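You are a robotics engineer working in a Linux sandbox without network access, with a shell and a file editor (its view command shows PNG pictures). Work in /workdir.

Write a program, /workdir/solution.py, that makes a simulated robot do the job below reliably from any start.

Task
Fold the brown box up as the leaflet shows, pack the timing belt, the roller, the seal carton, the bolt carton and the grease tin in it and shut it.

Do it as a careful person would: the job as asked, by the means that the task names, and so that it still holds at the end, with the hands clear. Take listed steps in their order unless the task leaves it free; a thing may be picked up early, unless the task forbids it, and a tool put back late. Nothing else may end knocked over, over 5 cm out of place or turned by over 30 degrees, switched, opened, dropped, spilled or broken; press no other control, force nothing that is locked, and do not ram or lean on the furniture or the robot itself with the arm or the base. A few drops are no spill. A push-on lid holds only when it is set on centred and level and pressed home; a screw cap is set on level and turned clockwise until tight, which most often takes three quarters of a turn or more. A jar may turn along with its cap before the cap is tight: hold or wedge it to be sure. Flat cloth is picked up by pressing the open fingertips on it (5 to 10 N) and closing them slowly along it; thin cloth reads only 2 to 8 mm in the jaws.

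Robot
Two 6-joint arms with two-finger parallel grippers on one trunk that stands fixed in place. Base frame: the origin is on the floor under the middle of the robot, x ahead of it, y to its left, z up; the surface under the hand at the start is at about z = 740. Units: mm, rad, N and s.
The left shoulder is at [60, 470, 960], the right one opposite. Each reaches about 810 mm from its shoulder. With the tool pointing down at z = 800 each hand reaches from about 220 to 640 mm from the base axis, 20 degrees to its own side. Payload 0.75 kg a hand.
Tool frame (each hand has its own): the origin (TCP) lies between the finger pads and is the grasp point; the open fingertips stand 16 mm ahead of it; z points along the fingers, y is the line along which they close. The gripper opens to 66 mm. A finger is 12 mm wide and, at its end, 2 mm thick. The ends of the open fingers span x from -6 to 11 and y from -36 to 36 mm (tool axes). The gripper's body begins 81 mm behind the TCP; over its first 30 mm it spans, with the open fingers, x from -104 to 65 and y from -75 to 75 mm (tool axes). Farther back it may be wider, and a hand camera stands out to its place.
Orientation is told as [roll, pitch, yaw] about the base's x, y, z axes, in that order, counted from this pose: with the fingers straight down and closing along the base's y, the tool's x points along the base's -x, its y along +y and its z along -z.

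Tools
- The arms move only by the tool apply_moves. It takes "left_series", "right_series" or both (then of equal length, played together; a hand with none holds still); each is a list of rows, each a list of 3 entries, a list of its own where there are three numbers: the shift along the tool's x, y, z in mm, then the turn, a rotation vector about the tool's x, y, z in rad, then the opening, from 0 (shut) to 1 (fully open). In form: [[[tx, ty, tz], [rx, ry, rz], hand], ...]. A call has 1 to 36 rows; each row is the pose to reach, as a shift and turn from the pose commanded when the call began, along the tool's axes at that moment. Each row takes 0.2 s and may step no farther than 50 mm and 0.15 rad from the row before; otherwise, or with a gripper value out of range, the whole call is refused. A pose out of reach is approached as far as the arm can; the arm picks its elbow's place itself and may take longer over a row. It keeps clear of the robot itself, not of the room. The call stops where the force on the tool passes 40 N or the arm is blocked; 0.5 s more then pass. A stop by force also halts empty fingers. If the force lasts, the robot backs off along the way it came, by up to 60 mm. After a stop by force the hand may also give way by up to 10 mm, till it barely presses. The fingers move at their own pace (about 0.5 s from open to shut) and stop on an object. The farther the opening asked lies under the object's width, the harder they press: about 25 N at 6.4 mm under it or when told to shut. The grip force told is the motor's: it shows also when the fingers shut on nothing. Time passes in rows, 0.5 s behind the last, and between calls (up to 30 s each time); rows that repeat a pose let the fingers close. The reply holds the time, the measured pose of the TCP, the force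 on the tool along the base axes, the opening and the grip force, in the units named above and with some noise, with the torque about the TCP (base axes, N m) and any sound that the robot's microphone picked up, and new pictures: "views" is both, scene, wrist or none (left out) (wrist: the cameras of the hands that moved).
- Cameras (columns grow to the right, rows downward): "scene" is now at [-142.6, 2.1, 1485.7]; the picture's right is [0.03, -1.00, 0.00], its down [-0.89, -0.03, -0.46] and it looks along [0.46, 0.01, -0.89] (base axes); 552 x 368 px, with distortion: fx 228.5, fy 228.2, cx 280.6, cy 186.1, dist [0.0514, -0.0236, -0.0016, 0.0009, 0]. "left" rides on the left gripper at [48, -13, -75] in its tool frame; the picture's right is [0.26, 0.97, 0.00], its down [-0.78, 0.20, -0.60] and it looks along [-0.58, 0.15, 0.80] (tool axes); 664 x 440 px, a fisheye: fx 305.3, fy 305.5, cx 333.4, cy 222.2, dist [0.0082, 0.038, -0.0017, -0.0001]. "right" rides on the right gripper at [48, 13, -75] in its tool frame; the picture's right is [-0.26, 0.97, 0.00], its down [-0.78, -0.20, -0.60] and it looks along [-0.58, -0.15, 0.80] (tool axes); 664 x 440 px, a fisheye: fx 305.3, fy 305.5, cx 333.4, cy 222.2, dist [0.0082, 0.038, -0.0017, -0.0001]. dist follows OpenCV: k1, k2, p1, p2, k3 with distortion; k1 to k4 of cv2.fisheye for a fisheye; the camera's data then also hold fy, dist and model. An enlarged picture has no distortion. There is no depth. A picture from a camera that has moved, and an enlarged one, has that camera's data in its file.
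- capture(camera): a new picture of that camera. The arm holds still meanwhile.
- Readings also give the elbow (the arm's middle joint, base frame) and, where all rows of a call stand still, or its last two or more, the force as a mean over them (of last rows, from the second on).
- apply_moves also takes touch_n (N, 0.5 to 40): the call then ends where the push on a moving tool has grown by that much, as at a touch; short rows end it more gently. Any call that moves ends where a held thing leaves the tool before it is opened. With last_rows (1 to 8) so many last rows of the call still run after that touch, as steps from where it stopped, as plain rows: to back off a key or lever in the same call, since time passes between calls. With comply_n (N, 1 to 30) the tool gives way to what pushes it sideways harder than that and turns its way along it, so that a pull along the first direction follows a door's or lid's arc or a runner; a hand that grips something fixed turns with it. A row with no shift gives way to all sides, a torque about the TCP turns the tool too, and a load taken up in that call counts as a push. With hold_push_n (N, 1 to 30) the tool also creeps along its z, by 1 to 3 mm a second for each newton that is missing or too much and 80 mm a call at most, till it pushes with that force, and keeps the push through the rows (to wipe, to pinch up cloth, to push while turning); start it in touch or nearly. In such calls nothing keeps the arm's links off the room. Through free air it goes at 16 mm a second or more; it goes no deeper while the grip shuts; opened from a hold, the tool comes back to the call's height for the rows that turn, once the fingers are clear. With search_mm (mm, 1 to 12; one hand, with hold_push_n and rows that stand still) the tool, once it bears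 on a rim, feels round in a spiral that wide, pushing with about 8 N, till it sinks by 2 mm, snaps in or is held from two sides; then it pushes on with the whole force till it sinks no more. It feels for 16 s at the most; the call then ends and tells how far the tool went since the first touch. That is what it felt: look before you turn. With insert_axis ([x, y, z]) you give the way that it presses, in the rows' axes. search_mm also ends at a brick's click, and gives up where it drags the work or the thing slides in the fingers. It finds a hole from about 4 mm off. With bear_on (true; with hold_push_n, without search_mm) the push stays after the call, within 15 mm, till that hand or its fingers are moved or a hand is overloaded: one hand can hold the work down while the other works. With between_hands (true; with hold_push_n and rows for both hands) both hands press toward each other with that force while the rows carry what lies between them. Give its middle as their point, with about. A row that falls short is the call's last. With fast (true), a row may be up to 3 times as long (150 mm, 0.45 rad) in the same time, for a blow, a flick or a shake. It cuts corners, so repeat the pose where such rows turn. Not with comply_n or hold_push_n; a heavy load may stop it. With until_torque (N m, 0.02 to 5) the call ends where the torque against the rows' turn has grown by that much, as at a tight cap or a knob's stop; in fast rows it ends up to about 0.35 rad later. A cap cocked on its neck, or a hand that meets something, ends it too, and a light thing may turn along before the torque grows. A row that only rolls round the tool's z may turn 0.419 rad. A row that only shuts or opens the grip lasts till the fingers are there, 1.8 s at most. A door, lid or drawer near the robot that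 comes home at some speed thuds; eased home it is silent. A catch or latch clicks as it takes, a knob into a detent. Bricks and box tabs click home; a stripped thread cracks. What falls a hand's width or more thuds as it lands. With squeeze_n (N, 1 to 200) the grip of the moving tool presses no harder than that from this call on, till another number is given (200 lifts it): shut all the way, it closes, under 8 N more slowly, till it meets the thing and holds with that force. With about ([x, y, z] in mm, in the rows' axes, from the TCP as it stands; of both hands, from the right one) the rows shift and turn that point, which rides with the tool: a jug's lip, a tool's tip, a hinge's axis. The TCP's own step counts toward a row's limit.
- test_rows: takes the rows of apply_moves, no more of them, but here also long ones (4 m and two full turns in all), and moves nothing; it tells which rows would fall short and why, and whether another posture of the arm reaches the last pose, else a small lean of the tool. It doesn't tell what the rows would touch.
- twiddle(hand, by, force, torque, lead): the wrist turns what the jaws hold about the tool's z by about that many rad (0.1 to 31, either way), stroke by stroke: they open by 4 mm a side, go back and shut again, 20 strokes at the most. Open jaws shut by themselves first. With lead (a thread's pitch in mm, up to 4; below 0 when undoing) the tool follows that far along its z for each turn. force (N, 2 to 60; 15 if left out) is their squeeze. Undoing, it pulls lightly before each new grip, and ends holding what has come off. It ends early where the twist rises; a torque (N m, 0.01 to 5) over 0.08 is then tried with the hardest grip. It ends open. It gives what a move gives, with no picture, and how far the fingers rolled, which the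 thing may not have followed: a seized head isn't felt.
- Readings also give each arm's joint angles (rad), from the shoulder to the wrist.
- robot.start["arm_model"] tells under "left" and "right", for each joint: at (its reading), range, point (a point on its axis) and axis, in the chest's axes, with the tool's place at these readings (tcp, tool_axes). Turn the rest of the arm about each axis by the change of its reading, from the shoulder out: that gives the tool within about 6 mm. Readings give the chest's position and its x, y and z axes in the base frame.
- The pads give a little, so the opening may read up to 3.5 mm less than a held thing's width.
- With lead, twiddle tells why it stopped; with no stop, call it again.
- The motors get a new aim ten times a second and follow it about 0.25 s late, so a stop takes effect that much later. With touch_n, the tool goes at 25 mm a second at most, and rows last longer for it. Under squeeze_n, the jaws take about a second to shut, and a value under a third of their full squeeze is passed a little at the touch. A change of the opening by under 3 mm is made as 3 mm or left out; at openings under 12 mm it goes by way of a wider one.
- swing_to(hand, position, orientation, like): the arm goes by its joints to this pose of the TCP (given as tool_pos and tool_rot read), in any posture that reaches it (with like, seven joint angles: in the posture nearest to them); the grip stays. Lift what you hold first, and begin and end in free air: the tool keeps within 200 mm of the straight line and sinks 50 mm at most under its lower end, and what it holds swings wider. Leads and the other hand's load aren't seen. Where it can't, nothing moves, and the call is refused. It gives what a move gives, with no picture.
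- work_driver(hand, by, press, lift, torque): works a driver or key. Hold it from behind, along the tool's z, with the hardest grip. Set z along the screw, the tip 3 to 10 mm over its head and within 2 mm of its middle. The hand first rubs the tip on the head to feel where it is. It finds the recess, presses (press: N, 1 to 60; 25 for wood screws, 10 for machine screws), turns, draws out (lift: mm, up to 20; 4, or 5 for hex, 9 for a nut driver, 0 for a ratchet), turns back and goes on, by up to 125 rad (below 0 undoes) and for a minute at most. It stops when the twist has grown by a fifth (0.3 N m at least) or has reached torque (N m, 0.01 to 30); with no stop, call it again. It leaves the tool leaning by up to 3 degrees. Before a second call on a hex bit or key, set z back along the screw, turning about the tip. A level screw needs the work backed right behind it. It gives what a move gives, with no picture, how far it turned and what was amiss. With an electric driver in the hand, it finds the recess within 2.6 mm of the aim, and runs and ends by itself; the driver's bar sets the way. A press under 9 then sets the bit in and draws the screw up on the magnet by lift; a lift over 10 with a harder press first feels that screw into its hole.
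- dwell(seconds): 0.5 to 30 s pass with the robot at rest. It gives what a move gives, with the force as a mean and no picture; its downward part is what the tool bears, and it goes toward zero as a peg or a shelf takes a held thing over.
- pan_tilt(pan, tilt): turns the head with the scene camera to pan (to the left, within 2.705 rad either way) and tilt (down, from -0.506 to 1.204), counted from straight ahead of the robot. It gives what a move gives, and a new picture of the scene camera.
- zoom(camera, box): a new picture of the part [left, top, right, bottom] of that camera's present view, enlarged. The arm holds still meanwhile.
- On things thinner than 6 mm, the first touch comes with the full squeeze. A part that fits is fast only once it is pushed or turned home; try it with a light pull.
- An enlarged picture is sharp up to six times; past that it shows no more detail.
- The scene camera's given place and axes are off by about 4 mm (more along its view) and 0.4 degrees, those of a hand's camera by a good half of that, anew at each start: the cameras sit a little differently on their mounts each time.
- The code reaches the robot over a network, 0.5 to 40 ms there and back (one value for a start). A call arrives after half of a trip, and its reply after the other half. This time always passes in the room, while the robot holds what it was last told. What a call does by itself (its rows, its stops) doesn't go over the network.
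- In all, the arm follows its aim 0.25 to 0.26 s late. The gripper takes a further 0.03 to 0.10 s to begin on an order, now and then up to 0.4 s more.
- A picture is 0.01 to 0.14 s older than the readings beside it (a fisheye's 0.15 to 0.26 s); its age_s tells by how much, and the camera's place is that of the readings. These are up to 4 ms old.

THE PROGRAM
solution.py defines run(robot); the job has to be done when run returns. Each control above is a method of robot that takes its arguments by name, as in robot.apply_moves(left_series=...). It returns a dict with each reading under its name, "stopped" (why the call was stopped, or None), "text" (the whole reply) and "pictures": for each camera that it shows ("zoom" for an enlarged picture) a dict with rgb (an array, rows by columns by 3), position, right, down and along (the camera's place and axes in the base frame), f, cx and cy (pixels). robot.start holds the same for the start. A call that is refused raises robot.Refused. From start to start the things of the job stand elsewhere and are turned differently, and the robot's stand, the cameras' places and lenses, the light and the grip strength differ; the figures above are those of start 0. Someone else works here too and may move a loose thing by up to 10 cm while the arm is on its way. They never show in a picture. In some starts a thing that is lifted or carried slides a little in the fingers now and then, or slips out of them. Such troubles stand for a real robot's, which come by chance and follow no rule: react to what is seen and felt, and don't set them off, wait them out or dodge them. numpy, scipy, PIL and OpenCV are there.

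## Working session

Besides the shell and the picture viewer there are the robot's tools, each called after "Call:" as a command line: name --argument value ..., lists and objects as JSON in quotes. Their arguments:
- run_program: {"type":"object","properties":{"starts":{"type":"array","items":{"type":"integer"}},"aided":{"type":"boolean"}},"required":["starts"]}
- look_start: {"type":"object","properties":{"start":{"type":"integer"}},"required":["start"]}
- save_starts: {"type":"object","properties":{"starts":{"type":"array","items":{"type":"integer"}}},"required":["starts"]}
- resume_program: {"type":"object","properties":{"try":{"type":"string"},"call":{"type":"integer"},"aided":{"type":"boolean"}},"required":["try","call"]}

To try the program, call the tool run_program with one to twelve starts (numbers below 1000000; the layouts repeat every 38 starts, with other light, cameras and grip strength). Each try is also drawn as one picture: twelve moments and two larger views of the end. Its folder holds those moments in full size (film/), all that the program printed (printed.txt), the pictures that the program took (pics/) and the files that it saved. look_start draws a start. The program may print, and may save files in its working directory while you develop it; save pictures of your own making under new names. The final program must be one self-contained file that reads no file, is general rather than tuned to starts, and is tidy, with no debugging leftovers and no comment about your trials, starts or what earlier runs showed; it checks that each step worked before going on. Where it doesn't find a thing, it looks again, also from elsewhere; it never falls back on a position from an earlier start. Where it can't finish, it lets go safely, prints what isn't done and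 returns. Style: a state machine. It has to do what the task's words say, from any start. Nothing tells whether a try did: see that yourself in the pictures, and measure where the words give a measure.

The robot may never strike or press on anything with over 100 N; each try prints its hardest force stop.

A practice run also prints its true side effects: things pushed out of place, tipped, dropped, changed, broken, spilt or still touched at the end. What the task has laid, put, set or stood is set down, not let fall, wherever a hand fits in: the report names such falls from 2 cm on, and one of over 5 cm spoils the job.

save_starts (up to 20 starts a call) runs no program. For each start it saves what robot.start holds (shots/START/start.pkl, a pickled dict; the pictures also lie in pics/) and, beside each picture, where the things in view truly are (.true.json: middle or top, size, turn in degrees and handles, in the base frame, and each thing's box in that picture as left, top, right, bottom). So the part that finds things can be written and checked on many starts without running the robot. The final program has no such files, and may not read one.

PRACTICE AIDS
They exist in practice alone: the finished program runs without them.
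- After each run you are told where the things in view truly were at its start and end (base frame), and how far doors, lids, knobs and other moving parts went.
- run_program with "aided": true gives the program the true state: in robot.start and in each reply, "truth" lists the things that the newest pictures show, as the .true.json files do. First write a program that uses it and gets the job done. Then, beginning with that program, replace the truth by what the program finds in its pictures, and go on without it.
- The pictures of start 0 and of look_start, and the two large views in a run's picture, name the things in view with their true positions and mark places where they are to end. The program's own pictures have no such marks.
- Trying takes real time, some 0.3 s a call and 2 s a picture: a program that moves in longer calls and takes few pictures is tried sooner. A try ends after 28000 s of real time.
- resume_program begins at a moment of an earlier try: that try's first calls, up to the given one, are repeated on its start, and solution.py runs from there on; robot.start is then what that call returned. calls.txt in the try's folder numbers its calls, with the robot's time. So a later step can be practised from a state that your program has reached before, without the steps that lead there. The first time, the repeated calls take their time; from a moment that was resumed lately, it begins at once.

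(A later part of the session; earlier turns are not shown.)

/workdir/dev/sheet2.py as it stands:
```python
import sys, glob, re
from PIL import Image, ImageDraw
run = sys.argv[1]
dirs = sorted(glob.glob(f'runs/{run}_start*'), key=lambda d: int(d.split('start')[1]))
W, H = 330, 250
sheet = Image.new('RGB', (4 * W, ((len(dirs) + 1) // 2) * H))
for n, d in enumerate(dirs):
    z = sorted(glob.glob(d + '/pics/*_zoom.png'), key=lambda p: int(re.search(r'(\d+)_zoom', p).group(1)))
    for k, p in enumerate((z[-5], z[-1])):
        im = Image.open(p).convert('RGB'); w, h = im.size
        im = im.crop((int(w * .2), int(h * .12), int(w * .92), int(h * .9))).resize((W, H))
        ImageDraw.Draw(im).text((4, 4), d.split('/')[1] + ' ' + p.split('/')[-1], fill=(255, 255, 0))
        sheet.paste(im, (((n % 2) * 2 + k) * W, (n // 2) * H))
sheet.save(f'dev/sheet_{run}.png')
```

View /workdir/dev/sheet_178.png

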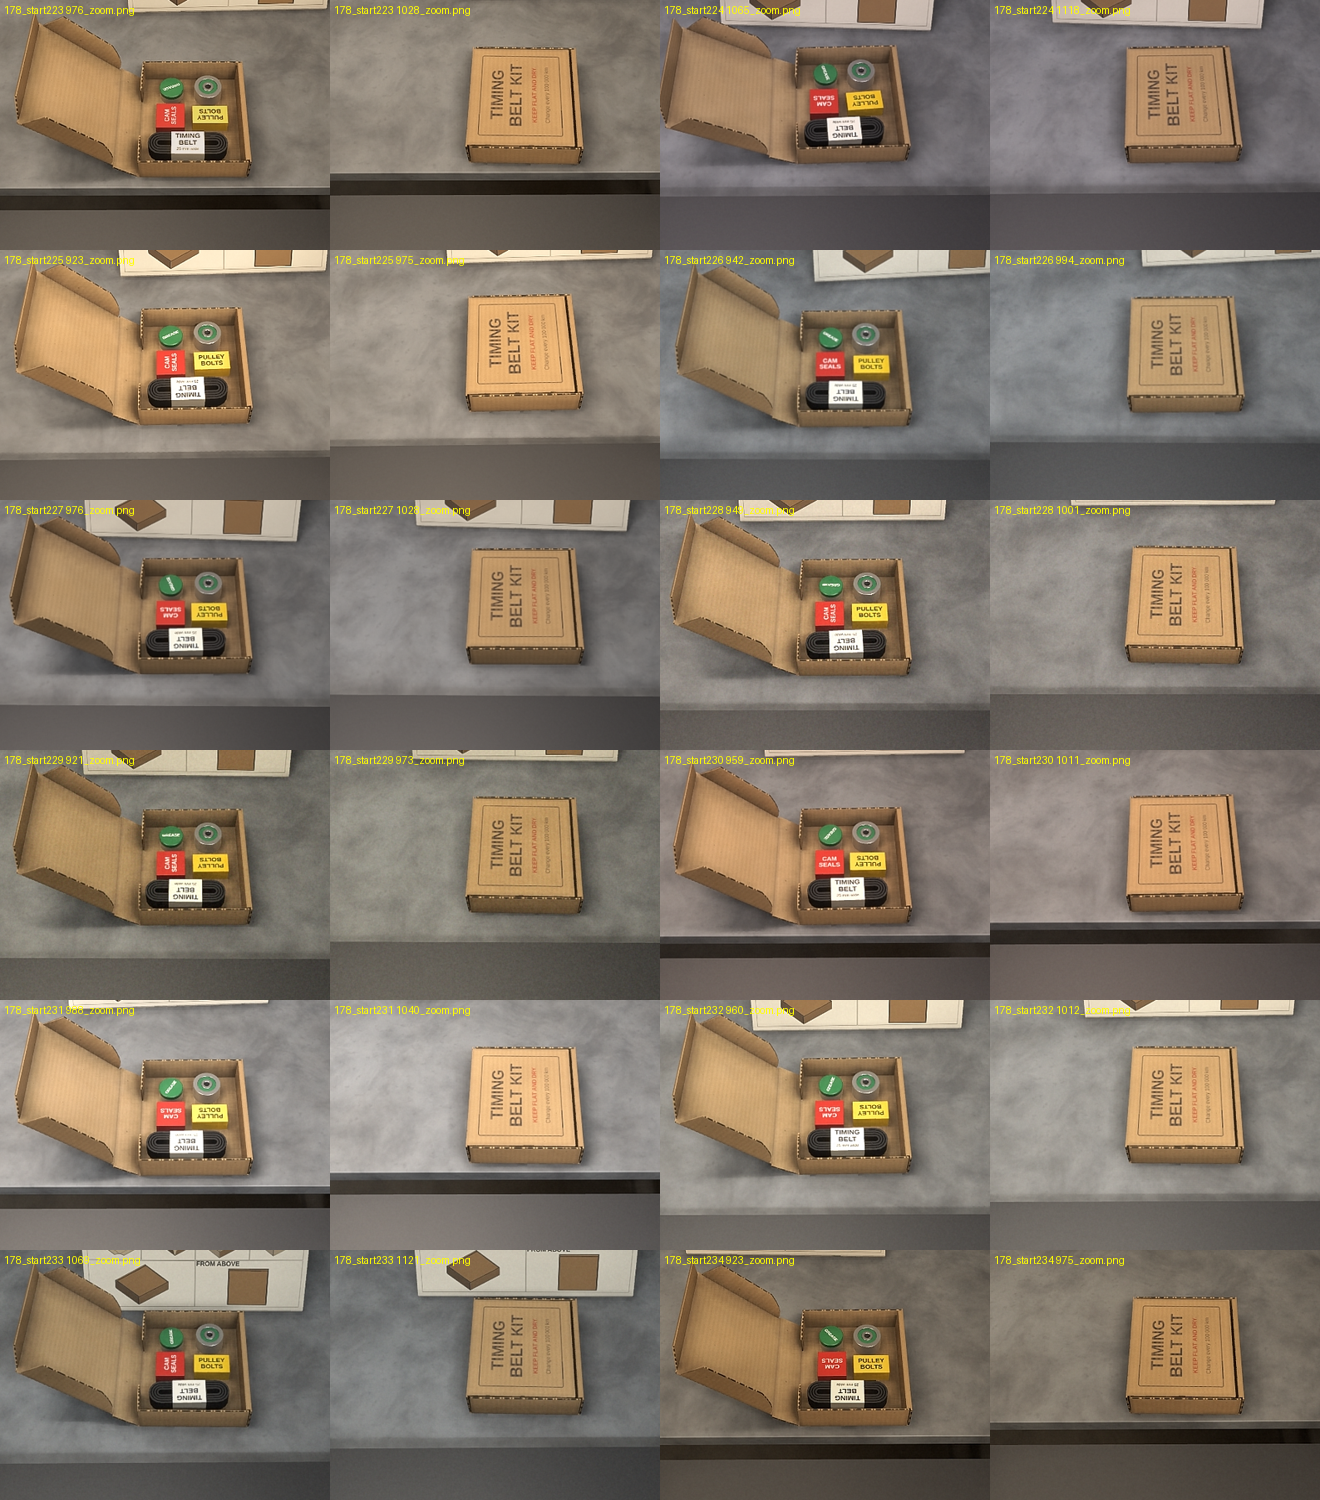

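View /workdir/runs/178_start224/film.png

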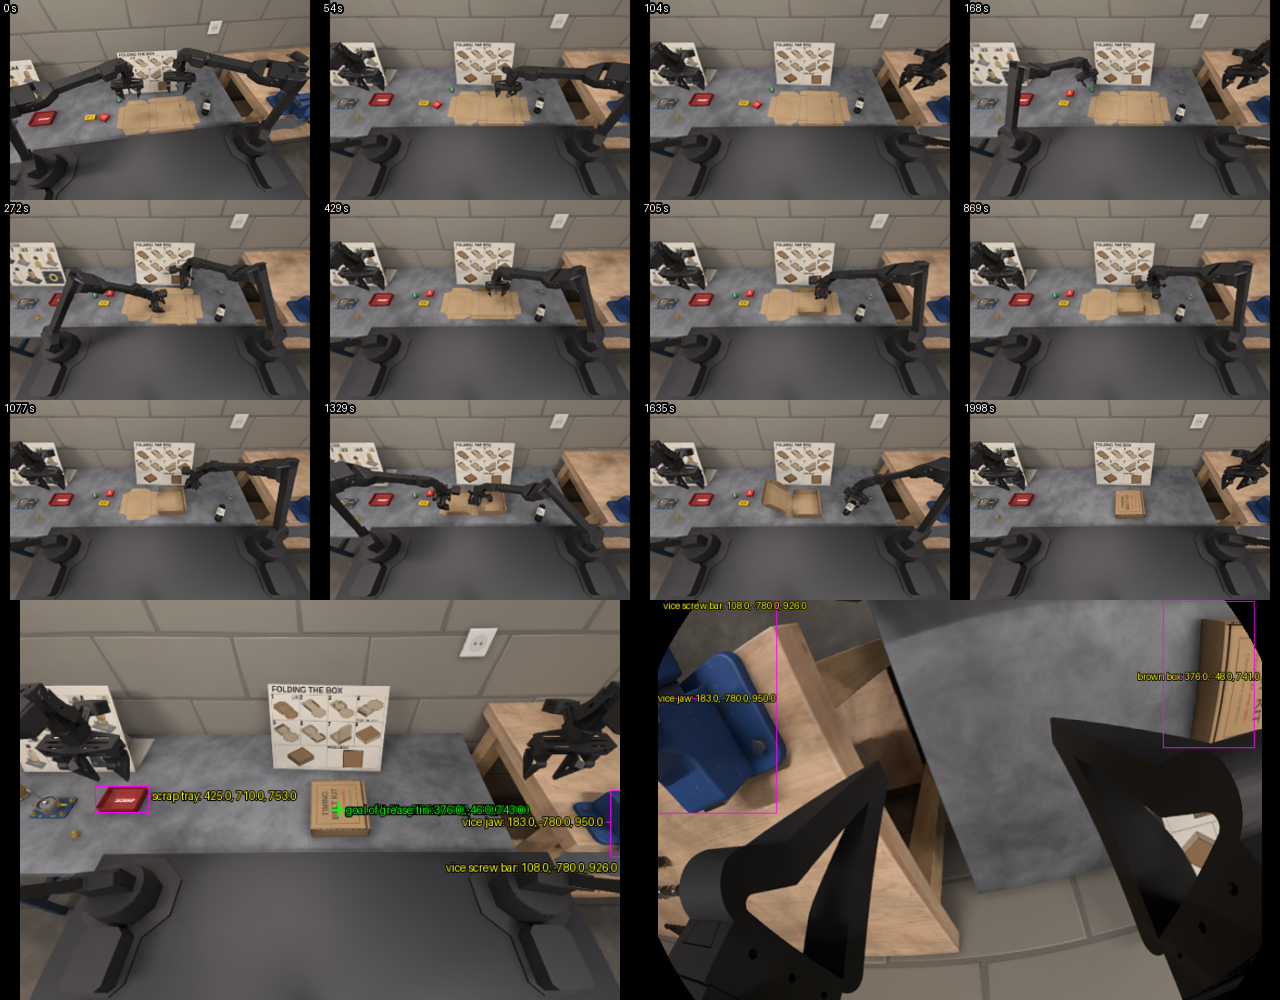

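Call:
run_program --starts '[235,236,64,65,66,67,68,69,70,71,72,73]'

```text
start 235: the program ran to its end; ended at 1769 s after 941 calls; force stops 0; side effects: none; picture: runs/179_start235/film.png
truly, at the start (base frame, mm): brown box middle [349.0, -81.0, 741.0], turned 11.0 degrees; timing belt middle [383.0, -401.0, 753.0], turned 156.0 degrees; brown box inside top [348.0, -79.0, 743.0], turned 11.0 degrees; roller middle [521.0, -365.0, 753.0], turned -140.0 degrees; seal carton middle [497.0, 331.0, 751.0], turned 178.0 degrees; bolt carton middle [639.0, 281.0, 752.0], turned -27.0 degrees; grease tin middle [379.0, 334.0, 752.0], turned 161.0 degrees; brown box right lid wing middle [419.0, 166.0, 741.0], turned to 0.0 degrees (shut 90.0, open 0.0); brown box lid middle [306.0, 141.0, 741.0], turned to 0.0 degrees (shut 90.0, open 0.0); brown box lid flap middle [286.0, 246.0, 741.0], turned to 0.0 degrees (shut 90.0, open 0.0); brown box right back ear middle [450.0, 56.0, 741.0], turned to 0.0 degrees (shut 90.0, open 0.0); brown box back wall middle [327.0, 33.0, 741.0], turned to -0.0 degrees (shut 90.0, open 0.0); brown box left lid wing middle [192.0, 123.0, 741.0], turned to 0.0 degrees (shut 90.0, open 0.0); brown box left side middle [225.0, -105.0, 741.0], turned to 0.0 degrees (shut 90.0, open 0.0); brown box left back ear middle [204.0, 9.0, 741.0], turned to 0.0 degrees (shut 90.0, open 0.0); brown box right side middle [472.0, -57.0, 741.0], turned to 0.0 degrees (shut 90.0, open 0.0)
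truly, at the end (base frame, mm): brown box middle [381.0, -26.0, 741.0], turned -1.0 degrees; brown box inside top [381.0, -24.0, 743.0], turned -1.0 degrees; grease tin middle [446.0, 11.0, 755.0], turned -19.0 degrees; vice jaw middle [183.0, -780.0, 950.0], slid to -0.0 (shut 0.0, open 80.0); vice screw bar middle [108.0, -780.0, 926.0], turned to -0.0 degrees (shut 0.0, open 200.0); scrap tray middle [425.0, 710.0, 753.0], turned -90.0 degrees
truly, parts that move: brown box right lid wing turns from 90 (shut) to 0 (open) degrees: 0 at the start, 0 to 152.3 on the way, 87.7 at the end; brown box lid turns from 90 (shut) to 0 (open) degrees: 0 at the start, -0.3 to 91.7 on the way, 91.7 at the end; brown box lid flap turns from 90 (shut) to 0 (open) degrees: 0 at the start, 0 to 107.4 on the way, 88.2 at the end; brown box right back ear turns from 90 (shut) to 0 (open) degrees: 0 at the start, -73.3 to 156.9 on the way, 89.5 at the end; brown box back wall turns from 90 (shut) to 0 (open) degrees: -0 at the start, -0.3 to 90.5 on the way, 88.5 at the end; brown box left lid wing turns from 90 (shut) to 0 (open) degrees: 0 at the start, 0 to 156.8 on the way, 89.5 at the end; brown box left side turns from 90 (shut) to 0 (open) degrees: 0 at the start, 0 to 156.4 on the way, 89.2 at the end; brown box left back ear turns from 90 (shut) to 0 (open) degrees: 0 at the start, -64.1 to 155.3 on the way, 90 at the end
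The box is folded, packed and shut.

start 236: the program ran to its end; ended at 1881 s after 993 calls; force stops 1, the hardest at 40 N; side effects: none; picture: runs/179_start236/film.png
truly, at the start (base frame, mm): brown box middle [440.0, -31.0, 741.0], turned 21.0 degrees; timing belt middle [650.0, -291.0, 753.0], turned 123.0 degrees; brown box inside top [439.0, -29.0, 743.0], turned 21.0 degrees; roller middle [338.0, -337.0, 753.0], turned 136.0 degrees; seal carton middle [572.0, 373.0, 751.0], turned -51.0 degrees; bolt carton middle [411.0, 435.0, 752.0], turned -66.0 degrees; grease tin middle [702.0, 471.0, 752.0], turned 134.0 degrees; brown box left side middle [322.0, -75.0, 741.0], turned to 0.0 degrees (shut 90.0, open 0.0); brown box left front ear middle [364.0, -185.0, 741.0], turned to -0.0 degrees (shut 90.0, open 0.0); brown box right lid wing middle [467.0, 225.0, 741.0], turned to 0.0 degrees (shut 90.0, open 0.0); brown box lid flap middle [323.0, 280.0, 741.0], turned to 0.0 degrees (shut 90.0, open 0.0); brown box front wall middle [481.0, -139.0, 741.0], turned to -0.0 degrees (shut 90.0, open 0.0); brown box left back ear middle [282.0, 33.0, 741.0], turned to 0.0 degrees (shut 90.0, open 0.0); brown box lid middle [360.0, 181.0, 741.0], turned to 0.0 degrees (shut 90.0, open 0.0); brown box wall top middle [490.0, -165.0, 741.0], turned to -0.0 degrees (shut 90.0, open 0.0); brown box inner wall middle [500.0, -190.0, 741.0], turned to 0.0 degrees (shut 90.0, open 0.0)
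truly, at the end (base frame, mm): brown box middle [380.0, -17.0, 741.0], turned -1.0 degrees; timing belt middle [323.0, -9.0, 756.0], turned 87.0 degrees; brown box inside top [380.0, -15.0, 743.0], turned -1.0 degrees; roller middle [442.0, -46.0, 756.0], turned -99.0 degrees; seal carton middle [386.0, 20.0, 754.0], turned -92.0 degrees; bolt carton middle [381.0, -46.0, 755.0], turned 88.0 degrees; grease tin middle [444.0, 19.0, 755.0], turned 124.0 degrees; vice jaw middle [283.0, -680.0, 950.0], slid to -0.0 (shut 0.0, open 80.0); vice screw bar middle [208.0, -680.0, 926.0], turned to -0.0 degrees (shut 0.0, open 200.0)
truly, parts that move: brown box left side turns from 90 (shut) to 0 (open) degrees: 0 at the start, 0 to 159.2 on the way, 89.7 at the end; brown box left front ear turns from 90 (shut) to 0 (open) degrees: -0 at the start, -72.8 to 149.8 on the way, 89.6 at the end; brown box right lid wing turns from 90 (shut) to 0 (open) degrees: 0 at the start, 0 to 167.5 on the way, 90.1 at the end; brown box lid flap turns from 90 (shut) to 0 (open) degrees: 0 at the start, 0 to 116.3 on the way, 86.7 at the end; brown box front wall turns from 90 (shut) to 0 (open) degrees: -0 at the start, -1.3 to 90 on the way, 89.4 at the end; brown box left back ear turns from 90 (shut) to 0 (open) degrees: 0 at the start, -72.8 to 157.9 on the way, 89.4 at the end; brown box lid turns from 90 (shut) to 0 (open) degrees: 0 at the start, -0.3 to 92.9 on the way, 92.9 at the end; brown box wall top turns from 90 (shut) to 0 (open) degrees: -0 at the start, -0.1 to 96.5 on the way, 94.2 at the end
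Failed to bend the inner wall: a move was stopped: stopped in row 3 (right hand): the force on the tool passed its limit at 40 N (the readings are from after the stop); the commanded pose is now the measured one.
Failed to pack the roller: a part slipped out of the fingers.
Failed to pack the roller: a part slipped out of the fingers.
The box is folded, packed and shut.

start 64: the program ran to its end; ended at 1736 s after 920 calls; force stops 0; side effects: none; picture: runs/179_start64/film.png
truly, at the start (base frame, mm): brown box middle [321.0, -64.0, 741.0], turned 20.0 degrees; timing belt middle [577.0, -357.0, 753.0], turned 16.0 degrees; brown box inside top [320.0, -63.0, 743.0], turned 20.0 degrees; roller middle [377.0, -410.0, 753.0], turned 27.0 degrees; seal carton middle [520.0, 386.0, 751.0], turned -82.0 degrees; bolt carton middle [410.0, 319.0, 752.0], turned -171.0 degrees; grease tin middle [310.0, 393.0, 752.0], turned 83.0 degrees; brown box right lid wing middle [350.0, 191.0, 741.0], turned to 0.0 degrees (shut 90.0, open 0.0); brown box lid middle [243.0, 148.0, 741.0], turned to -0.0 degrees (shut 90.0, open 0.0); brown box front wall middle [361.0, -173.0, 741.0], turned to -0.0 degrees (shut 90.0, open 0.0); brown box right back ear middle [399.0, 87.0, 741.0], turned to 0.0 degrees (shut 90.0, open 0.0); brown box back wall middle [281.0, 44.0, 741.0], turned to -0.0 degrees (shut 90.0, open 0.0); brown box wall top middle [371.0, -199.0, 741.0], turned to -0.0 degrees (shut 90.0, open 0.0); brown box inner wall middle [380.0, -224.0, 741.0], turned to -0.0 degrees (shut 90.0, open 0.0); brown box left side middle [203.0, -108.0, 741.0], turned to 0.0 degrees (shut 90.0, open 0.0); brown box left front ear middle [244.0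, -218.0, 741.0], turned to -0.0 degrees (shut 90.0, open 0.0)
truly, at the end (base frame, mm): brown box middle [374.0, -23.0, 741.0], turned -2.0 degrees; brown box inside top [374.0, -22.0, 743.0], turned -2.0 degrees; grease tin middle [438.0, 12.0, 755.0], turned -68.0 degrees; vice jaw middle [183.0, -780.0, 950.0], slid to -0.0 (shut 0.0, open 80.0); vice screw bar middle [108.0, -780.0, 926.0], turned to -0.0 degrees (shut 0.0, open 200.0); scrap tray middle [425.0, 710.0, 753.0], turned -90.0 degrees
truly, parts that move: brown box right lid wing turns from 90 (shut) to 0 (open) degrees: 0 at the start, 0 to 161.4 on the way, 89.1 at the end; brown box lid turns from 90 (shut) to 0 (open) degrees: -0 at the start, -0.4 to 92.8 on the way, 92.8 at the end; brown box front wall turns from 90 (shut) to 0 (open) degrees: -0 at the start, -0.5 to 90.6 on the way, 89.4 at the end; brown box right back ear turns from 90 (shut) to 0 (open) degrees: 0 at the start, -78.4 to 156.7 on the way, 89.4 at the end; brown box back wall turns from 90 (shut) to 0 (open) degrees: -0 at the start, -0.2 to 90.5 on the way, 87.3 at the end; brown box wall top turns from 90 (shut) to 0 (open) degrees: -0 at the start, -0 to 97.6 on the way, 93.1 at the end; brown box inner wall turns from 90 (shut) to 0 (open) degrees: -0 at the start, -0 to 110 on the way, 86 at the end; brown box left side turns from 90 (shut) to 0 (open) degrees: 0 at the start, 0 to 158.7 on the way, 89.6 at the end
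Failed to raise the far side: the bolt carton is not in the fingers.
The box is folded, packed and shut.

start 65: the program ran to its end; ended at 1819 s after 950 calls; force stops 0; side effects: none; picture: runs/179_start65/film.png
truly, at the start (base frame, mm): brown box middle [476.0, -119.0, 741.0], turned 9.0 degrees; timing belt middle [748.0, -345.0, 753.0], turned 158.0 degrees; brown box inside top [476.0, -117.0, 743.0], turned 9.0 degrees; roller middle [459.0, -399.0, 753.0], turned -120.0 degrees; seal carton middle [610.0, 334.0, 751.0], turned 52.0 degrees; bolt carton middle [494.0, 454.0, 752.0], turned 177.0 degrees; grease tin middle [309.0, 256.0, 752.0], turned -16.0 degrees; brown box left side middle [352.0, -138.0, 741.0], turned to 0.0 degrees (shut 90.0, open 0.0); brown box left back ear middle [335.0, -24.0, 741.0], turned to 0.0 degrees (shut 90.0, open 0.0); brown box left lid wing middle [328.0, 91.0, 741.0], turned to 0.0 degrees (shut 90.0, open 0.0); brown box left front ear middle [370.0, -254.0, 741.0], turned to -0.0 degrees (shut 90.0, open 0.0); brown box lid flap middle [427.0, 210.0, 741.0], turned to 0.0 degrees (shut 90.0, open 0.0); brown box lid middle [443.0, 105.0, 741.0], turned to 0.0 degrees (shut 90.0, open 0.0); brown box back wall middle [459.0, -5.0, 741.0], turned to -0.0 degrees (shut 90.0, open 0.0); brown box front wall middle [494.0, -233.0, 741.0], turned to -0.0 degrees (shut 90.0, open 0.0); brown box wall top middle [498.0, -261.0, 741.0], turned to -0.0 degrees (shut 90.0, open 0.0)
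truly, at the end (base frame, mm): brown box middle [378.0, -26.0, 741.0], turned -2.0 degrees; brown box inside top [378.0, -25.0, 743.0], turned -2.0 degrees; grease tin middle [441.0, 9.0, 755.0], turned 164.0 degrees; vice jaw middle [283.0, -780.0, 950.0], slid to -0.0 (shut 0.0, open 80.0); vice screw bar middle [208.0, -780.0, 926.0], turned to -0.0 degrees (shut 0.0, open 200.0); scrap tray middle [525.0, 710.0, 753.0], turned -90.0 degrees
truly, parts that move: brown box left side turns from 90 (shut) to 0 (open) degrees: 0 at the start, 0 to 159.1 on the way, 89.7 at the end; brown box left back ear turns from 90 (shut) to 0 (open) degrees: 0 at the start, -72 to 160 on the way, 89.4 at the end; brown box left lid wing turns from 90 (shut) to 0 (open) degrees: 0 at the start, 0 to 159 on the way, 88.5 at the end; brown box left front ear turns from 90 (shut) to 0 (open) degrees: -0 at the start, -72.1 to 146.3 on the way, 89.6 at the end; brown box lid flap turns from 90 (shut) to 0 (open) degrees: 0 at the start, 0 to 107.9 on the way, 86.8 at the end; brown box lid turns from 90 (shut) to 0 (open) degrees: 0 at the start, -0.3 to 92.7 on the way, 92.7 at the end; brown box back wall turns from 90 (shut) to 0 (open) degrees: -0 at the start, -0.2 to 90.5 on the way, 87.4 at the end; brown box front wall turns from 90 (shut) to 0 (open) degrees: -0 at the start, -0.2 to 90.6 on the way, 89.4 at the end
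The box is folded, packed and shut.

start 66: the program ran to its end; ended at 1794 s after 960 calls; force stops 0; side effects: none; picture: runs/179_start66/film.png
truly, at the start (base frame, mm): brown box middle [425.0, -70.0, 741.0], turned 9.0 degrees; timing belt middle [369.0, -468.0, 753.0], turned -127.0 degrees; brown box inside top [425.0, -68.0, 743.0], turned 9.0 degrees; roller middle [286.0, -342.0, 753.0], turned 166.0 degrees; seal carton middle [301.0, 333.0, 751.0], turned 172.0 degrees; bolt carton middle [539.0, 249.0, 752.0], turned -73.0 degrees; grease tin middle [691.0, 218.0, 752.0], turned -120.0 degrees; scrap tray middle [475.0, 660.0, 753.0], turned -90.0 degrees; brown box left front ear middle [319.0, -205.0, 741.0], turned to -0.0 degrees (shut 90.0, open 0.0); brown box front wall middle [443.0, -184.0, 741.0], turned to -0.0 degrees (shut 90.0, open 0.0); brown box wall top middle [447.0, -211.0, 741.0], turned to -0.0 degrees (shut 90.0, open 0.0); brown box inner wall middle [451.0, -238.0, 741.0], turned to 0.0 degrees (shut 90.0, open 0.0); brown box left side middle [301.0, -89.0, 741.0], turned to 0.0 degrees (shut 90.0, open 0.0); filter bowl middle [500.0, 1040.0, 772.0], turned -90.0 degrees; brown box right front ear middle [567.0, -166.0, 741.0], turned to -0.0 degrees (shut 90.0, open 0.0); new element middle [380.0, 1060.0, 764.0], turned -90.0 degrees
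truly, at the end (base frame, mm): brown box middle [372.0, -24.0, 741.0], turned -1.0 degrees; brown box inside top [372.0, -22.0, 743.0], turned -1.0 degrees; grease tin middle [434.0, 14.0, 755.0], turned -91.0 degrees; vice jaw middle [233.0, -830.0, 950.0], slid to -0.0 (shut 0.0, open 80.0); vice screw bar middle [158.0, -830.0, 926.0], turned to -0.0 degrees (shut 0.0, open 200.0); scrap tray middle [475.0, 660.0, 753.0], turned -90.0 degrees
truly, parts that move: brown box left front ear turns from 90 (shut) to 0 (open) degrees: -0 at the start, -71.5 to 147.1 on the way, 89.6 at the end; brown box front wall turns from 90 (shut) to 0 (open) degrees: -0 at the start, -0.2 to 90.6 on the way, 89.4 at the end; brown box wall top turns from 90 (shut) to 0 (open) degrees: -0 at the start, -0.1 to 98.5 on the way, 94.3 at the end; brown box inner wall turns from 90 (shut) to 0 (open) degrees: 0 at the start, -1.1 to 109.5 on the way, 84.9 at the end; brown box left side turns from 90 (shut) to 0 (open) degrees: 0 at the start, 0 to 159 on the way, 89.7 at the end; brown box right front ear turns from 90 (shut) to 0 (open) degrees: -0 at the start, -78.6 to 147.5 on the way, 89.6 at the end; brown box left back ear turns from 90 (shut) to 0 (open) degrees: 0 at the start, -71.5 to 160.6 on the way, 89.4 at the end; brown box right side turns from 90 (shut) to 0 (open) degrees: 0 at the start, 0 to 161 on the way, 89.7 at the end
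Failed to pack the bolt carton: the bolt carton is not where it was.
The box is folded, packed and shut.

start 67: the program ran to its end; ended at 1863 s after 989 calls; force stops 1, the hardest at 40 N; side effects: none; picture: runs/179_start67/film.png
truly, at the start (base frame, mm): brown box middle [395.0, -95.0, 741.0], turned -3.0 degrees; timing belt middle [595.0, -370.0, 753.0], turned 148.0 degrees; brown box inside top [395.0, -93.0, 743.0], turned -3.0 degrees; roller middle [399.0, -370.0, 753.0], turned 14.0 degrees; seal carton middle [591.0, 353.0, 751.0], turned -133.0 degrees; bolt carton middle [318.0, 371.0, 752.0], turned 151.0 degrees; grease tin middle [624.0, 256.0, 752.0], turned 129.0 degrees; brown box left lid wing middle [290.0, 140.0, 741.0], turned to 0.0 degrees (shut 90.0, open 0.0); brown box lid middle [405.0, 131.0, 741.0], turned to 0.0 degrees (shut 90.0, open 0.0); brown box left back ear middle [275.0, 26.0, 741.0], turned to 0.0 degrees (shut 90.0, open 0.0); brown box left side middle [269.0, -89.0, 741.0], turned to 0.0 degrees (shut 90.0, open 0.0); brown box lid flap middle [411.0, 237.0, 741.0], turned to 0.0 degrees (shut 90.0, open 0.0); brown box back wall middle [400.0, 21.0, 741.0], turned to -0.0 degrees (shut 90.0, open 0.0); brown box left front ear middle [264.0, -206.0, 741.0], turned to -0.0 degrees (shut 90.0, open 0.0); brown box front wall middle [389.0, -211.0, 741.0], turned to -0.0 degrees (shut 90.0, open 0.0); brown box right lid wing middle [521.0, 129.0, 741.0], turned to 0.0 degrees (shut 90.0, open 0.0)
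truly, at the end (base frame, mm): brown box middle [382.0, -17.0, 741.0], turned -1.0 degrees; brown box inside top [382.0, -15.0, 743.0], turned -1.0 degrees; grease tin middle [444.0, 23.0, 755.0], turned 6.0 degrees; vice jaw middle [283.0, -780.0, 950.0], slid to -0.0 (shut 0.0, open 80.0); vice screw bar middle [208.0, -780.0, 926.0], turned to -0.0 degrees (shut 0.0, open 200.0); scrap tray middle [525.0, 710.0, 753.0], turned -90.0 degrees
truly, parts that move: brown box left lid wing turns from 90 (shut) to 0 (open) degrees: 0 at the start, 0 to 161.5 on the way, 90 at the end; brown box lid turns from 90 (shut) to 0 (open) degrees: 0 at the start, -0.3 to 92.8 on the way, 92.8 at the end; brown box left back ear turns from 90 (shut) to 0 (open) degrees: 0 at the start, -66.6 to 159.8 on the way, 89.4 at the end; brown box left side turns from 90 (shut) to 0 (open) degrees: 0 at the start, 0 to 157.3 on the way, 89.4 at the end; brown box lid flap turns from 90 (shut) to 0 (open) degrees: 0 at the start, 0 to 109.1 on the way, 86.7 at the end; brown box back wall turns from 90 (shut) to 0 (open) degrees: -0 at the start, -0.2 to 90.5 on the way, 87.4 at the end; brown box left front ear turns from 90 (shut) to 0 (open) degrees: -0 at the start, -66.7 to 163.8 on the way, 89.6 at the end; brown box front wall turns from 90 (shut) to 0 (open) degrees: -0 at the start, -1 to 90.6 on the way, 89.4 at the end
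Failed to lock the front wall: a move was stopped: stopped in row 1 (left hand): the force on the tool passed its limit at 40 N (the readings are from after the stop); the commanded pose is now the measured one.
The box is folded, packed and shut.

start 68: the program ran to its end; ended at 1751 s after 923 calls; force stops 0; side effects: none; picture: runs/179_start68/film.png
truly, at the start (base frame, mm): brown box middle [337.0, -106.0, 741.0], turned -10.0 degrees; timing belt middle [652.0, -430.0, 753.0], turned -155.0 degrees; brown box inside top [337.0, -104.0, 743.0], turned -10.0 degrees; roller middle [357.0, -468.0, 753.0], turned 38.0 degrees; seal carton middle [357.0, 333.0, 751.0], turned 170.0 degrees; bolt carton middle [453.0, 356.0, 752.0], turned -92.0 degrees; grease tin middle [528.0, 246.0, 752.0], turned -17.0 degrees; brown box right front ear middle [441.0, -242.0, 741.0], turned to -0.0 degrees (shut 90.0, open 0.0); brown box wall top middle [313.0, -247.0, 741.0], turned to -0.0 degrees (shut 90.0, open 0.0); brown box front wall middle [318.0, -220.0, 741.0], turned to -0.0 degrees (shut 90.0, open 0.0); brown box inner wall middle [309.0, -273.0, 741.0], turned to 0.0 degrees (shut 90.0, open 0.0); brown box right side middle [461.0, -126.0, 741.0], turned to 0.0 degrees (shut 90.0, open 0.0); brown box left front ear middle [194.0, -201.0, 741.0], turned to -0.0 degrees (shut 90.0, open 0.0); brown box left back ear middle [232.0, 29.0, 741.0], turned to 0.0 degrees (shut 90.0, open 0.0); brown box left lid wing middle [261.0, 140.0, 741.0], turned to 0.0 degrees (shut 90.0, open 0.0); brown box back wall middle [356.0, 9.0, 741.0], turned to -0.0 degrees (shut 90.0, open 0.0)
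truly, at the end (base frame, mm): brown box middle [376.0, -16.0, 741.0], turned 1.0 degrees; brown box inside top [376.0, -15.0, 743.0], turned 1.0 degrees; grease tin middle [438.0, 23.0, 755.0], turned 75.0 degrees; vice jaw middle [183.0, -830.0, 950.0], slid to -0.0 (shut 0.0, open 80.0); scrap tray middle [425.0, 660.0, 753.0], turned -90.0 degrees
truly, parts that move: brown box right front ear turns from 90 (shut) to 0 (open) degrees: -0 at the start, -75.4 to 146.2 on the way, 89.6 at the end; brown box wall top turns from 90 (shut) to 0 (open) degrees: -0 at the start, -0 to 98.2 on the way, 94 at the end; brown box front wall turns from 90 (shut) to 0 (open) degrees: -0 at the start, -0.2 to 90.7 on the way, 89.4 at the end; brown box inner wall turns from 90 (shut) to 0 (open) degrees: 0 at the start, -0.1 to 109.7 on the way, 85.1 at the end; brown box right side turns from 90 (shut) to 0 (open) degrees: 0 at the start, 0 to 160.1 on the way, 89.7 at the end; brown box left front ear turns from 90 (shut) to 0 (open) degrees: -0 at the start, -63.1 to 147.2 on the way, 89.6 at the end; brown box left back ear turns from 90 (shut) to 0 (open) degrees: 0 at the start, -63 to 155.9 on the way, 89.4 at the end; brown box left lid wing turns from 90 (shut) to 0 (open) degrees: 0 at the start, 0 to 160.3 on the way, 89.9 at the end
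Failed to pack the timing belt: the timing belt is not where it was.
The box is folded, packed and shut.

start 69: the program ran to its end; ended at 1800 s after 947 calls; force stops 0; side effects: none; picture: runs/179_start69/film.png
truly, at the start (base frame, mm): brown box middle [403.0, -238.0, 741.0], turned 21.0 degrees; timing belt middle [629.0, -506.0, 753.0], turned 154.0 degrees; brown box inside top [402.0, -236.0, 743.0], turned 21.0 degrees; roller middle [390.0, -529.0, 753.0], turned 55.0 degrees; seal carton middle [318.0, 240.0, 751.0], turned -83.0 degrees; bolt carton middle [442.0, 252.0, 752.0], turned -106.0 degrees; grease tin middle [580.0, 241.0, 752.0], turned 78.0 degrees; brown box front wall middle [445.0, -346.0, 741.0], turned to -0.0 degrees (shut 90.0, open 0.0); brown box wall top middle [455.0, -371.0, 741.0], turned to -0.0 degrees (shut 90.0, open 0.0); brown box inner wall middle [465.0, -396.0, 741.0], turned to 0.0 degrees (shut 90.0, open 0.0); brown box lid middle [320.0, -27.0, 741.0], turned to 0.0 degrees (shut 90.0, open 0.0); brown box right lid wing middle [427.0, 18.0, 741.0], turned to 0.0 degrees (shut 90.0, open 0.0); brown box lid flap middle [281.0, 72.0, 741.0], turned to 0.0 degrees (shut 90.0, open 0.0); brown box left front ear middle [329.0, -393.0, 741.0], turned to -0.0 degrees (shut 90.0, open 0.0); brown box right front ear middle [563.0, -301.0, 741.0], turned to -0.0 degrees (shut 90.0, open 0.0); brown box left side middle [286.0, -284.0, 741.0], turned to 0.0 degrees (shut 90.0, open 0.0)
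truly, at the end (base frame, mm): brown box middle [375.0, -23.0, 741.0], turned -1.0 degrees; brown box inside top [375.0, -21.0, 743.0], turned -1.0 degrees; grease tin middle [439.0, 14.0, 755.0], turned -12.0 degrees; scrap tray middle [475.0, 610.0, 753.0], turned -90.0 degrees; vice jaw middle [233.0, -880.0, 950.0], slid to -0.0 (shut 0.0, open 80.0); vice screw bar middle [158.0, -880.0, 926.0], turned to -0.0 degrees (shut 0.0, open 200.0)
truly, parts that move: brown box front wall turns from 90 (shut) to 0 (open) degrees: -0 at the start, -0.7 to 90.6 on the way, 89.4 at the end; brown box wall top turns from 90 (shut) to 0 (open) degrees: -0 at the start, -0 to 97.7 on the way, 93.9 at the end; brown box inner wall turns from 90 (shut) to 0 (open) degrees: 0 at the start, -0.2 to 109.2 on the way, 85.3 at the end; brown box lid turns from 90 (shut) to 0 (open) degrees: 0 at the start, -0.4 to 93 on the way, 93 at the end; brown box right lid wing turns from 90 (shut) to 0 (open) degrees: 0 at the start, 0 to 163.7 on the way, 88 at the end; brown box lid flap turns from 90 (shut) to 0 (open) degrees: 0 at the start, 0 to 108 on the way, 86.6 at the end; brown box left front ear turns from 90 (shut) to 0 (open) degrees: -0 at the start, -71.9 to 158.2 on the way, 89.6 at the end; brown box right front ear turns from 90 (shut) to 0 (open) degrees: -0 at the start, -73.3 to 144 on the way, 89.6 at the end
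The box is folded, packed and shut.

start 70: the program ran to its end; ended at 1827 s after 960 calls; force stops 0; side effects: none; picture: runs/179_start70/film.png
truly, at the start (base frame, mm): brown box middle [368.0, -45.0, 741.0], turned -21.0 degrees; timing belt middle [647.0, -354.0, 753.0], turned -2.0 degrees; brown box inside top [369.0, -43.0, 743.0], turned -21.0 degrees; roller middle [304.0, -388.0, 753.0], turned 107.0 degrees; seal carton middle [298.0, 279.0, 751.0], turned -37.0 degrees; bolt carton middle [529.0, 315.0, 752.0], turned -114.0 degrees; grease tin middle [668.0, 396.0, 752.0], turned 122.0 degrees; brown box front wall middle [328.0, -153.0, 741.0], turned to -0.0 degrees (shut 90.0, open 0.0); brown box wall top middle [318.0, -179.0, 741.0], turned to -0.0 degrees (shut 90.0, open 0.0); brown box lid flap middle [485.0, 266.0, 741.0], turned to 0.0 degrees (shut 90.0, open 0.0); brown box inner wall middle [309.0, -204.0, 741.0], turned to 0.0 degrees (shut 90.0, open 0.0); brown box lid middle [448.0, 167.0, 741.0], turned to 0.0 degrees (shut 90.0, open 0.0); brown box left lid wing middle [340.0, 211.0, 741.0], turned to 0.0 degrees (shut 90.0, open 0.0); brown box left front ear middle [210.0, -111.0, 741.0], turned to -0.0 degrees (shut 90.0, open 0.0); brown box left side middle [251.0, -1.0, 741.0], turned to 0.0 degrees (shut 90.0, open 0.0); brown box right front ear middle [445.0, -199.0, 741.0], turned to -0.0 degrees (shut 90.0, open 0.0)
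truly, at the end (base frame, mm): brown box middle [383.0, -23.0, 741.0], turned -1.0 degrees; brown box inside top [383.0, -21.0, 743.0], turned -1.0 degrees; roller middle [446.0, -52.0, 756.0], turned -75.0 degrees; bolt carton middle [387.0, -54.0, 755.0], turned 90.0 degrees; grease tin middle [445.0, 14.0, 755.0], turned 151.0 degrees; vice jaw middle [233.0, -780.0, 950.0], slid to -0.0 (shut 0.0, open 80.0); vice screw bar middle [158.0, -780.0, 926.0], turned to -0.0 degrees (shut 0.0, open 200.0); scrap tray middle [475.0, 710.0, 753.0], turned -90.0 degrees
truly, parts that move: brown box front wall turns from 90 (shut) to 0 (open) degrees: -0 at the start, -1.3 to 90.7 on the way, 89.4 at the end; brown box wall top turns from 90 (shut) to 0 (open) degrees: -0 at the start, -0 to 97.4 on the way, 93.9 at the end; brown box lid flap turns from 90 (shut) to 0 (open) degrees: 0 at the start, 0 to 109 on the way, 86.7 at the end; brown box inner wall turns from 90 (shut) to 0 (open) degrees: 0 at the start, -0.1 to 109.6 on the way, 85.2 at the end; brown box lid turns from 90 (shut) to 0 (open) degrees: 0 at the start, -0.3 to 92.9 on the way, 92.9 at the end; brown box left lid wing turns from 90 (shut) to 0 (open) degrees: 0 at the start, 0 to 160.1 on the way, 89.7 at the end; brown box left front ear turns from 90 (shut) to 0 (open) degrees: -0 at the start, -67.5 to 143.8 on the way, 89.6 at the end; brown box left side turns from 90 (shut) to 0 (open) degrees: 0 at the start, 0 to 158 on the way, 89.6 at the end
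The box is folded, packed and shut.

start 71: the program ran to its end; ended at 1840 s after 967 calls; force stops 0; side effects: none; picture: runs/179_start71/film.png
truly, at the start (base frame, mm): brown box middle [456.0, -119.0, 741.0], turned 6.0 degrees; timing belt middle [595.0, -460.0, 753.0], turned -40.0 degrees; brown box inside top [456.0, -118.0, 743.0], turned 6.0 degrees; roller middle [454.0, -393.0, 753.0], turned 85.0 degrees; seal carton middle [388.0, 310.0, 751.0], turned -29.0 degrees; bolt carton middle [667.0, 303.0, 752.0], turned 132.0 degrees; grease tin middle [565.0, 279.0, 752.0], turned -6.0 degrees; brown box left front ear middle [344.0, -249.0, 741.0], turned to -0.0 degrees (shut 90.0, open 0.0); brown box left side middle [331.0, -133.0, 741.0], turned to 0.0 degrees (shut 90.0, open 0.0); brown box front wall middle [469.0, -234.0, 741.0], turned to -0.0 degrees (shut 90.0, open 0.0); brown box wall top middle [472.0, -262.0, 741.0], turned to -0.0 degrees (shut 90.0, open 0.0); scrap tray middle [525.0, 710.0, 753.0], turned -90.0 degrees; brown box inner wall middle [474.0, -288.0, 741.0], turned to 0.0 degrees (shut 90.0, open 0.0); brown box left back ear middle [319.0, -18.0, 741.0], turned to 0.0 degrees (shut 90.0, open 0.0); brown box back wall middle [444.0, -4.0, 741.0], turned to -0.0 degrees (shut 90.0, open 0.0); brown box right front ear middle [594.0, -223.0, 741.0], turned to -0.0 degrees (shut 90.0, open 0.0)
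truly, at the end (base frame, mm): brown box middle [376.0, -29.0, 741.0], turned -1.0 degrees; brown box inside top [376.0, -28.0, 743.0], turned -1.0 degrees; grease tin middle [440.0, 7.0, 755.0], turned 112.0 degrees; vice jaw middle [283.0, -780.0, 950.0], slid to -0.0 (shut 0.0, open 80.0); vice screw bar middle [208.0, -780.0, 926.0], turned to -0.0 degrees (shut 0.0, open 200.0); scrap tray middle [525.0, 710.0, 753.0], turned -90.0 degrees
truly, parts that move: brown box left front ear turns from 90 (shut) to 0 (open) degrees: -0 at the start, -68.4 to 161.5 on the way, 89.6 at the end; brown box left side turns from 90 (shut) to 0 (open) degrees: 0 at the start, 0 to 157.8 on the way, 89.5 at the end; brown box front wall turns from 90 (shut) to 0 (open) degrees: -0 at the start, -0.3 to 90.6 on the way, 89.4 at the end; brown box wall top turns from 90 (shut) to 0 (open) degrees: -0 at the start, -0.1 to 97.7 on the way, 92.5 at the end; brown box inner wall turns from 90 (shut) to 0 (open) degrees: 0 at the start, 0 to 109.3 on the way, 86.6 at the end; brown box left back ear turns from 90 (shut) to 0 (open) degrees: 0 at the start, -68.3 to 155.5 on the way, 89.4 at the end; brown box back wall turns from 90 (shut) to 0 (open) degrees: -0 at the start, -0.2 to 90.5 on the way, 87.4 at the end; brown box right front ear turns from 90 (shut) to 0 (open) degrees: -0 at the start, -76.3 to 146.1 on the way, 89.6 at the end
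The box is folded, packed and shut.

start 72: the program ran to its end; ended at 1768 s after 930 calls; force stops 0; side effects: none; picture: runs/179_start72/film.png
truly, at the start (base frame, mm): brown box middle [359.0, -121.0, 741.0], turned -2.0 degrees; timing belt middle [369.0, -389.0, 753.0], turned -27.0 degrees; brown box inside top [359.0, -120.0, 743.0], turned -2.0 degrees; roller middle [496.0, -434.0, 753.0], turned -68.0 degrees; seal carton middle [379.0, 318.0, 751.0], turned 59.0 degrees; bolt carton middle [387.0, 405.0, 752.0], turned -93.0 degrees; grease tin middle [514.0, 232.0, 752.0], turned 19.0 degrees; brown box lid middle [368.0, 105.0, 741.0], turned to 0.0 degrees (shut 90.0, open 0.0); brown box left lid wing middle [252.0, 112.0, 741.0], turned to 0.0 degrees (shut 90.0, open 0.0); brown box lid flap middle [372.0, 211.0, 741.0], turned to 0.0 degrees (shut 90.0, open 0.0); brown box back wall middle [364.0, -6.0, 741.0], turned to -0.0 degrees (shut 90.0, open 0.0); brown box left back ear middle [238.0, -2.0, 741.0], turned to 0.0 degrees (shut 90.0, open 0.0); brown box right lid wing middle [483.0, 104.0, 741.0], turned to 0.0 degrees (shut 90.0, open 0.0); brown box right back ear middle [489.0, -11.0, 741.0], turned to 0.0 degrees (shut 90.0, open 0.0); brown box left side middle [234.0, -117.0, 741.0], turned to 0.0 degrees (shut 90.0, open 0.0); brown box front wall middle [355.0, -237.0, 741.0], turned to -0.0 degrees (shut 90.0, open 0.0)
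truly, at the end (base frame, mm): brown box middle [375.0, -27.0, 741.0], turned -1.0 degrees; brown box inside top [375.0, -25.0, 743.0], turned -1.0 degrees; grease tin middle [438.0, 9.0, 755.0], turned 106.0 degrees; vice jaw middle [183.0, -780.0, 950.0], slid to -0.0 (shut 0.0, open 80.0); vice screw bar middle [108.0, -780.0, 926.0], turned to -0.0 degrees (shut 0.0, open 200.0); scrap tray middle [425.0, 710.0, 753.0], turned -90.0 degrees
truly, parts that move: brown box lid turns from 90 (shut) to 0 (open) degrees: 0 at the start, -0.3 to 92.7 on the way, 92.7 at the end; brown box left lid wing turns from 90 (shut) to 0 (open) degrees: 0 at the start, 0 to 160.4 on the way, 88.8 at the end; brown box lid flap turns from 90 (shut) to 0 (open) degrees: 0 at the start, 0 to 106.3 on the way, 86.8 at the end; brown box back wall turns from 90 (shut) to 0 (open) degrees: -0 at the start, -0.6 to 90.5 on the way, 87.3 at the end; brown box left back ear turns from 90 (shut) to 0 (open) degrees: 0 at the start, -72.4 to 155.6 on the way, 89.4 at the end; brown box right lid wing turns from 90 (shut) to 0 (open) degrees: 0 at the start, 0 to 164 on the way, 87.8 at the end; brown box right back ear turns from 90 (shut) to 0 (open) degrees: 0 at the start, -77.7 to 156.8 on the way, 89.4 at the end; brown box left side turns from 90 (shut) to 0 (open) degrees: 0 at the start, 0 to 159.3 on the way, 89.6 at the end
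Failed to pack the roller: the roller is not in the fingers.
The box is folded, packed and shut.

start 73: the program ran to its end; ended at 1745 s after 932 calls; force stops 0; side effects: none; picture: runs/179_start73/film.png
truly, at the start (base frame, mm): brown box middle [367.0, -89.0, 741.0], turned 18.0 degrees; timing belt middle [422.0, -440.0, 753.0], turned -18.0 degrees; brown box inside top [366.0, -88.0, 743.0], turned 18.0 degrees; roller middle [298.0, -420.0, 753.0], turned 69.0 degrees; seal carton middle [447.0, 288.0, 751.0], turned -12.0 degrees; bolt carton middle [542.0, 237.0, 752.0], turned 152.0 degrees; grease tin middle [718.0, 226.0, 752.0], turned -92.0 degrees; brown box front wall middle [402.0, -200.0, 741.0], turned to -0.0 degrees (shut 90.0, open 0.0); brown box wall top middle [410.0, -226.0, 741.0], turned to -0.0 degrees (shut 90.0, open 0.0); brown box inner wall middle [419.0, -251.0, 741.0], turned to -0.0 degrees (shut 90.0, open 0.0); brown box left front ear middle [283.0, -239.0, 741.0], turned to -0.0 degrees (shut 90.0, open 0.0); brown box lid middle [298.0, 126.0, 741.0], turned to -0.0 degrees (shut 90.0, open 0.0); brown box back wall middle [332.0, 21.0, 741.0], turned to -0.0 degrees (shut 90.0, open 0.0); brown box left side middle [247.0, -127.0, 741.0], turned to 0.0 degrees (shut 90.0, open 0.0); brown box right lid wing middle [408.0, 165.0, 741.0], turned to 0.0 degrees (shut 90.0, open 0.0); brown box right back ear middle [452.0, 59.0, 741.0], turned to 0.0 degrees (shut 90.0, open 0.0)
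truly, at the end (base frame, mm): brown box middle [383.0, -20.0, 741.0], turned 1.0 degrees; brown box inside top [383.0, -18.0, 743.0], turned 1.0 degrees; grease tin middle [444.0, 16.0, 755.0], turned -60.0 degrees; vice jaw middle [233.0, -830.0, 950.0], slid to -0.0 (shut 0.0, open 80.0); vice screw bar middle [158.0, -830.0, 926.0], turned to -0.0 degrees (shut 0.0, open 200.0); scrap tray middle [475.0, 660.0, 753.0], turned -90.0 degrees
truly, parts that move: brown box front wall turns from 90 (shut) to 0 (open) degrees: -0 at the start, -0.2 to 90.6 on the way, 89.4 at the end; brown box wall top turns from 90 (shut) to 0 (open) degrees: -0 at the start, -0.1 to 97.5 on the way, 94.2 at the end; brown box inner wall turns from 90 (shut) to 0 (open) degrees: -0 at the start, -0 to 109.3 on the way, 84.9 at the end; brown box left front ear turns from 90 (shut) to 0 (open) degrees: -0 at the start, -71.6 to 146.5 on the way, 89.6 at the end; brown box lid turns from 90 (shut) to 0 (open) degrees: -0 at the start, -0.4 to 92.8 on the way, 92.8 at the end; brown box back wall turns from 90 (shut) to 0 (open) degrees: -0 at the start, -0.2 to 90.5 on the way, 87.4 at the end; brown box left side turns from 90 (shut) to 0 (open) degrees: 0 at the start, 0 to 158.6 on the way, 89.7 at the end; brown box right lid wing turns from 90 (shut) to 0 (open) degrees: 0 at the start, 0 to 165.9 on the way, 87.8 at the end
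The box is folded, packed and shut.
```

```bash
cd /workdir && python3 dev/sheet2.py 179; cmp solution.py dev/final_176.py && echo "solution.py = tested build"
for d in runs/17[6-9]_start*; do cmp -s $d/solution.py solution.py || echo "differs: $d"; done
echo tries: $(ls -d runs/17[6-9]_start* | wc -l); python3 -c "
import glob; print('layouts', len({int(d.split('start')[1])%38 for d in glob.glob('runs/17[6-9]_start*')}))"
cat runs/17[6-9]_start*/printed.txt | sed -E 's/^Failed to [^:]*: //; s/stopped in row.*limit at ([0-9]+) N.*/force \1/; s/the (timing belt|roller|seal carton|bolt carton|grease tin)/PART/; s/(left|right) hand/hand/' | sort | uniq -c
echo tries with any retry: $(grep -l Failed runs/17[6-9]_start*/printed.txt | wc -l); echo tries with slips: $(grep -l slipped runs/17[6-9]_start*/printed.txt | wc -l)
grep -nE "open\(|pickle|truth|imread|imwrite|np\.load|start [0-9]|TODO|debug" solution.py; wc -l solution.py; head -22 solution.py
```

```text
solution.py = tested build
tries: 48
layouts 38
      4 PART is not in the fingers.
      7 PART is not where it was.
     48 The box is folded, packed and shut.
     10 a move was stopped: force 40
      1 a move was stopped: force 44
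     11 a part slipped out of the fingers.
      2 the hand came down on something.
      1 the lid does not stay shut.
tries with any retry: 21
tries with slips: 8
2294 solution.py
"""Fold a die-cut box with two arms, pack five parts into it and shut it.

Lengths are in mm and forces in N; hinge angles and leans are in degrees, joint angles and yaws in rad.
The box frame has its origin on the table under the middle of the box floor, with Y toward the lid.
"Far" and "near" are the box's +X and -X sides.
"""
from collections import Counter, namedtuple
from contextlib import suppress
from functools import partial
from itertools import product

import cv2
import numpy as np
from scipy.ndimage import gaussian_filter1d
from scipy.spatial.transform import Rotation

TABLE = 740.0
ZERO = np.zeros(3)
EX, EY, UP = np.eye(3)


class Trouble(Exception):
```

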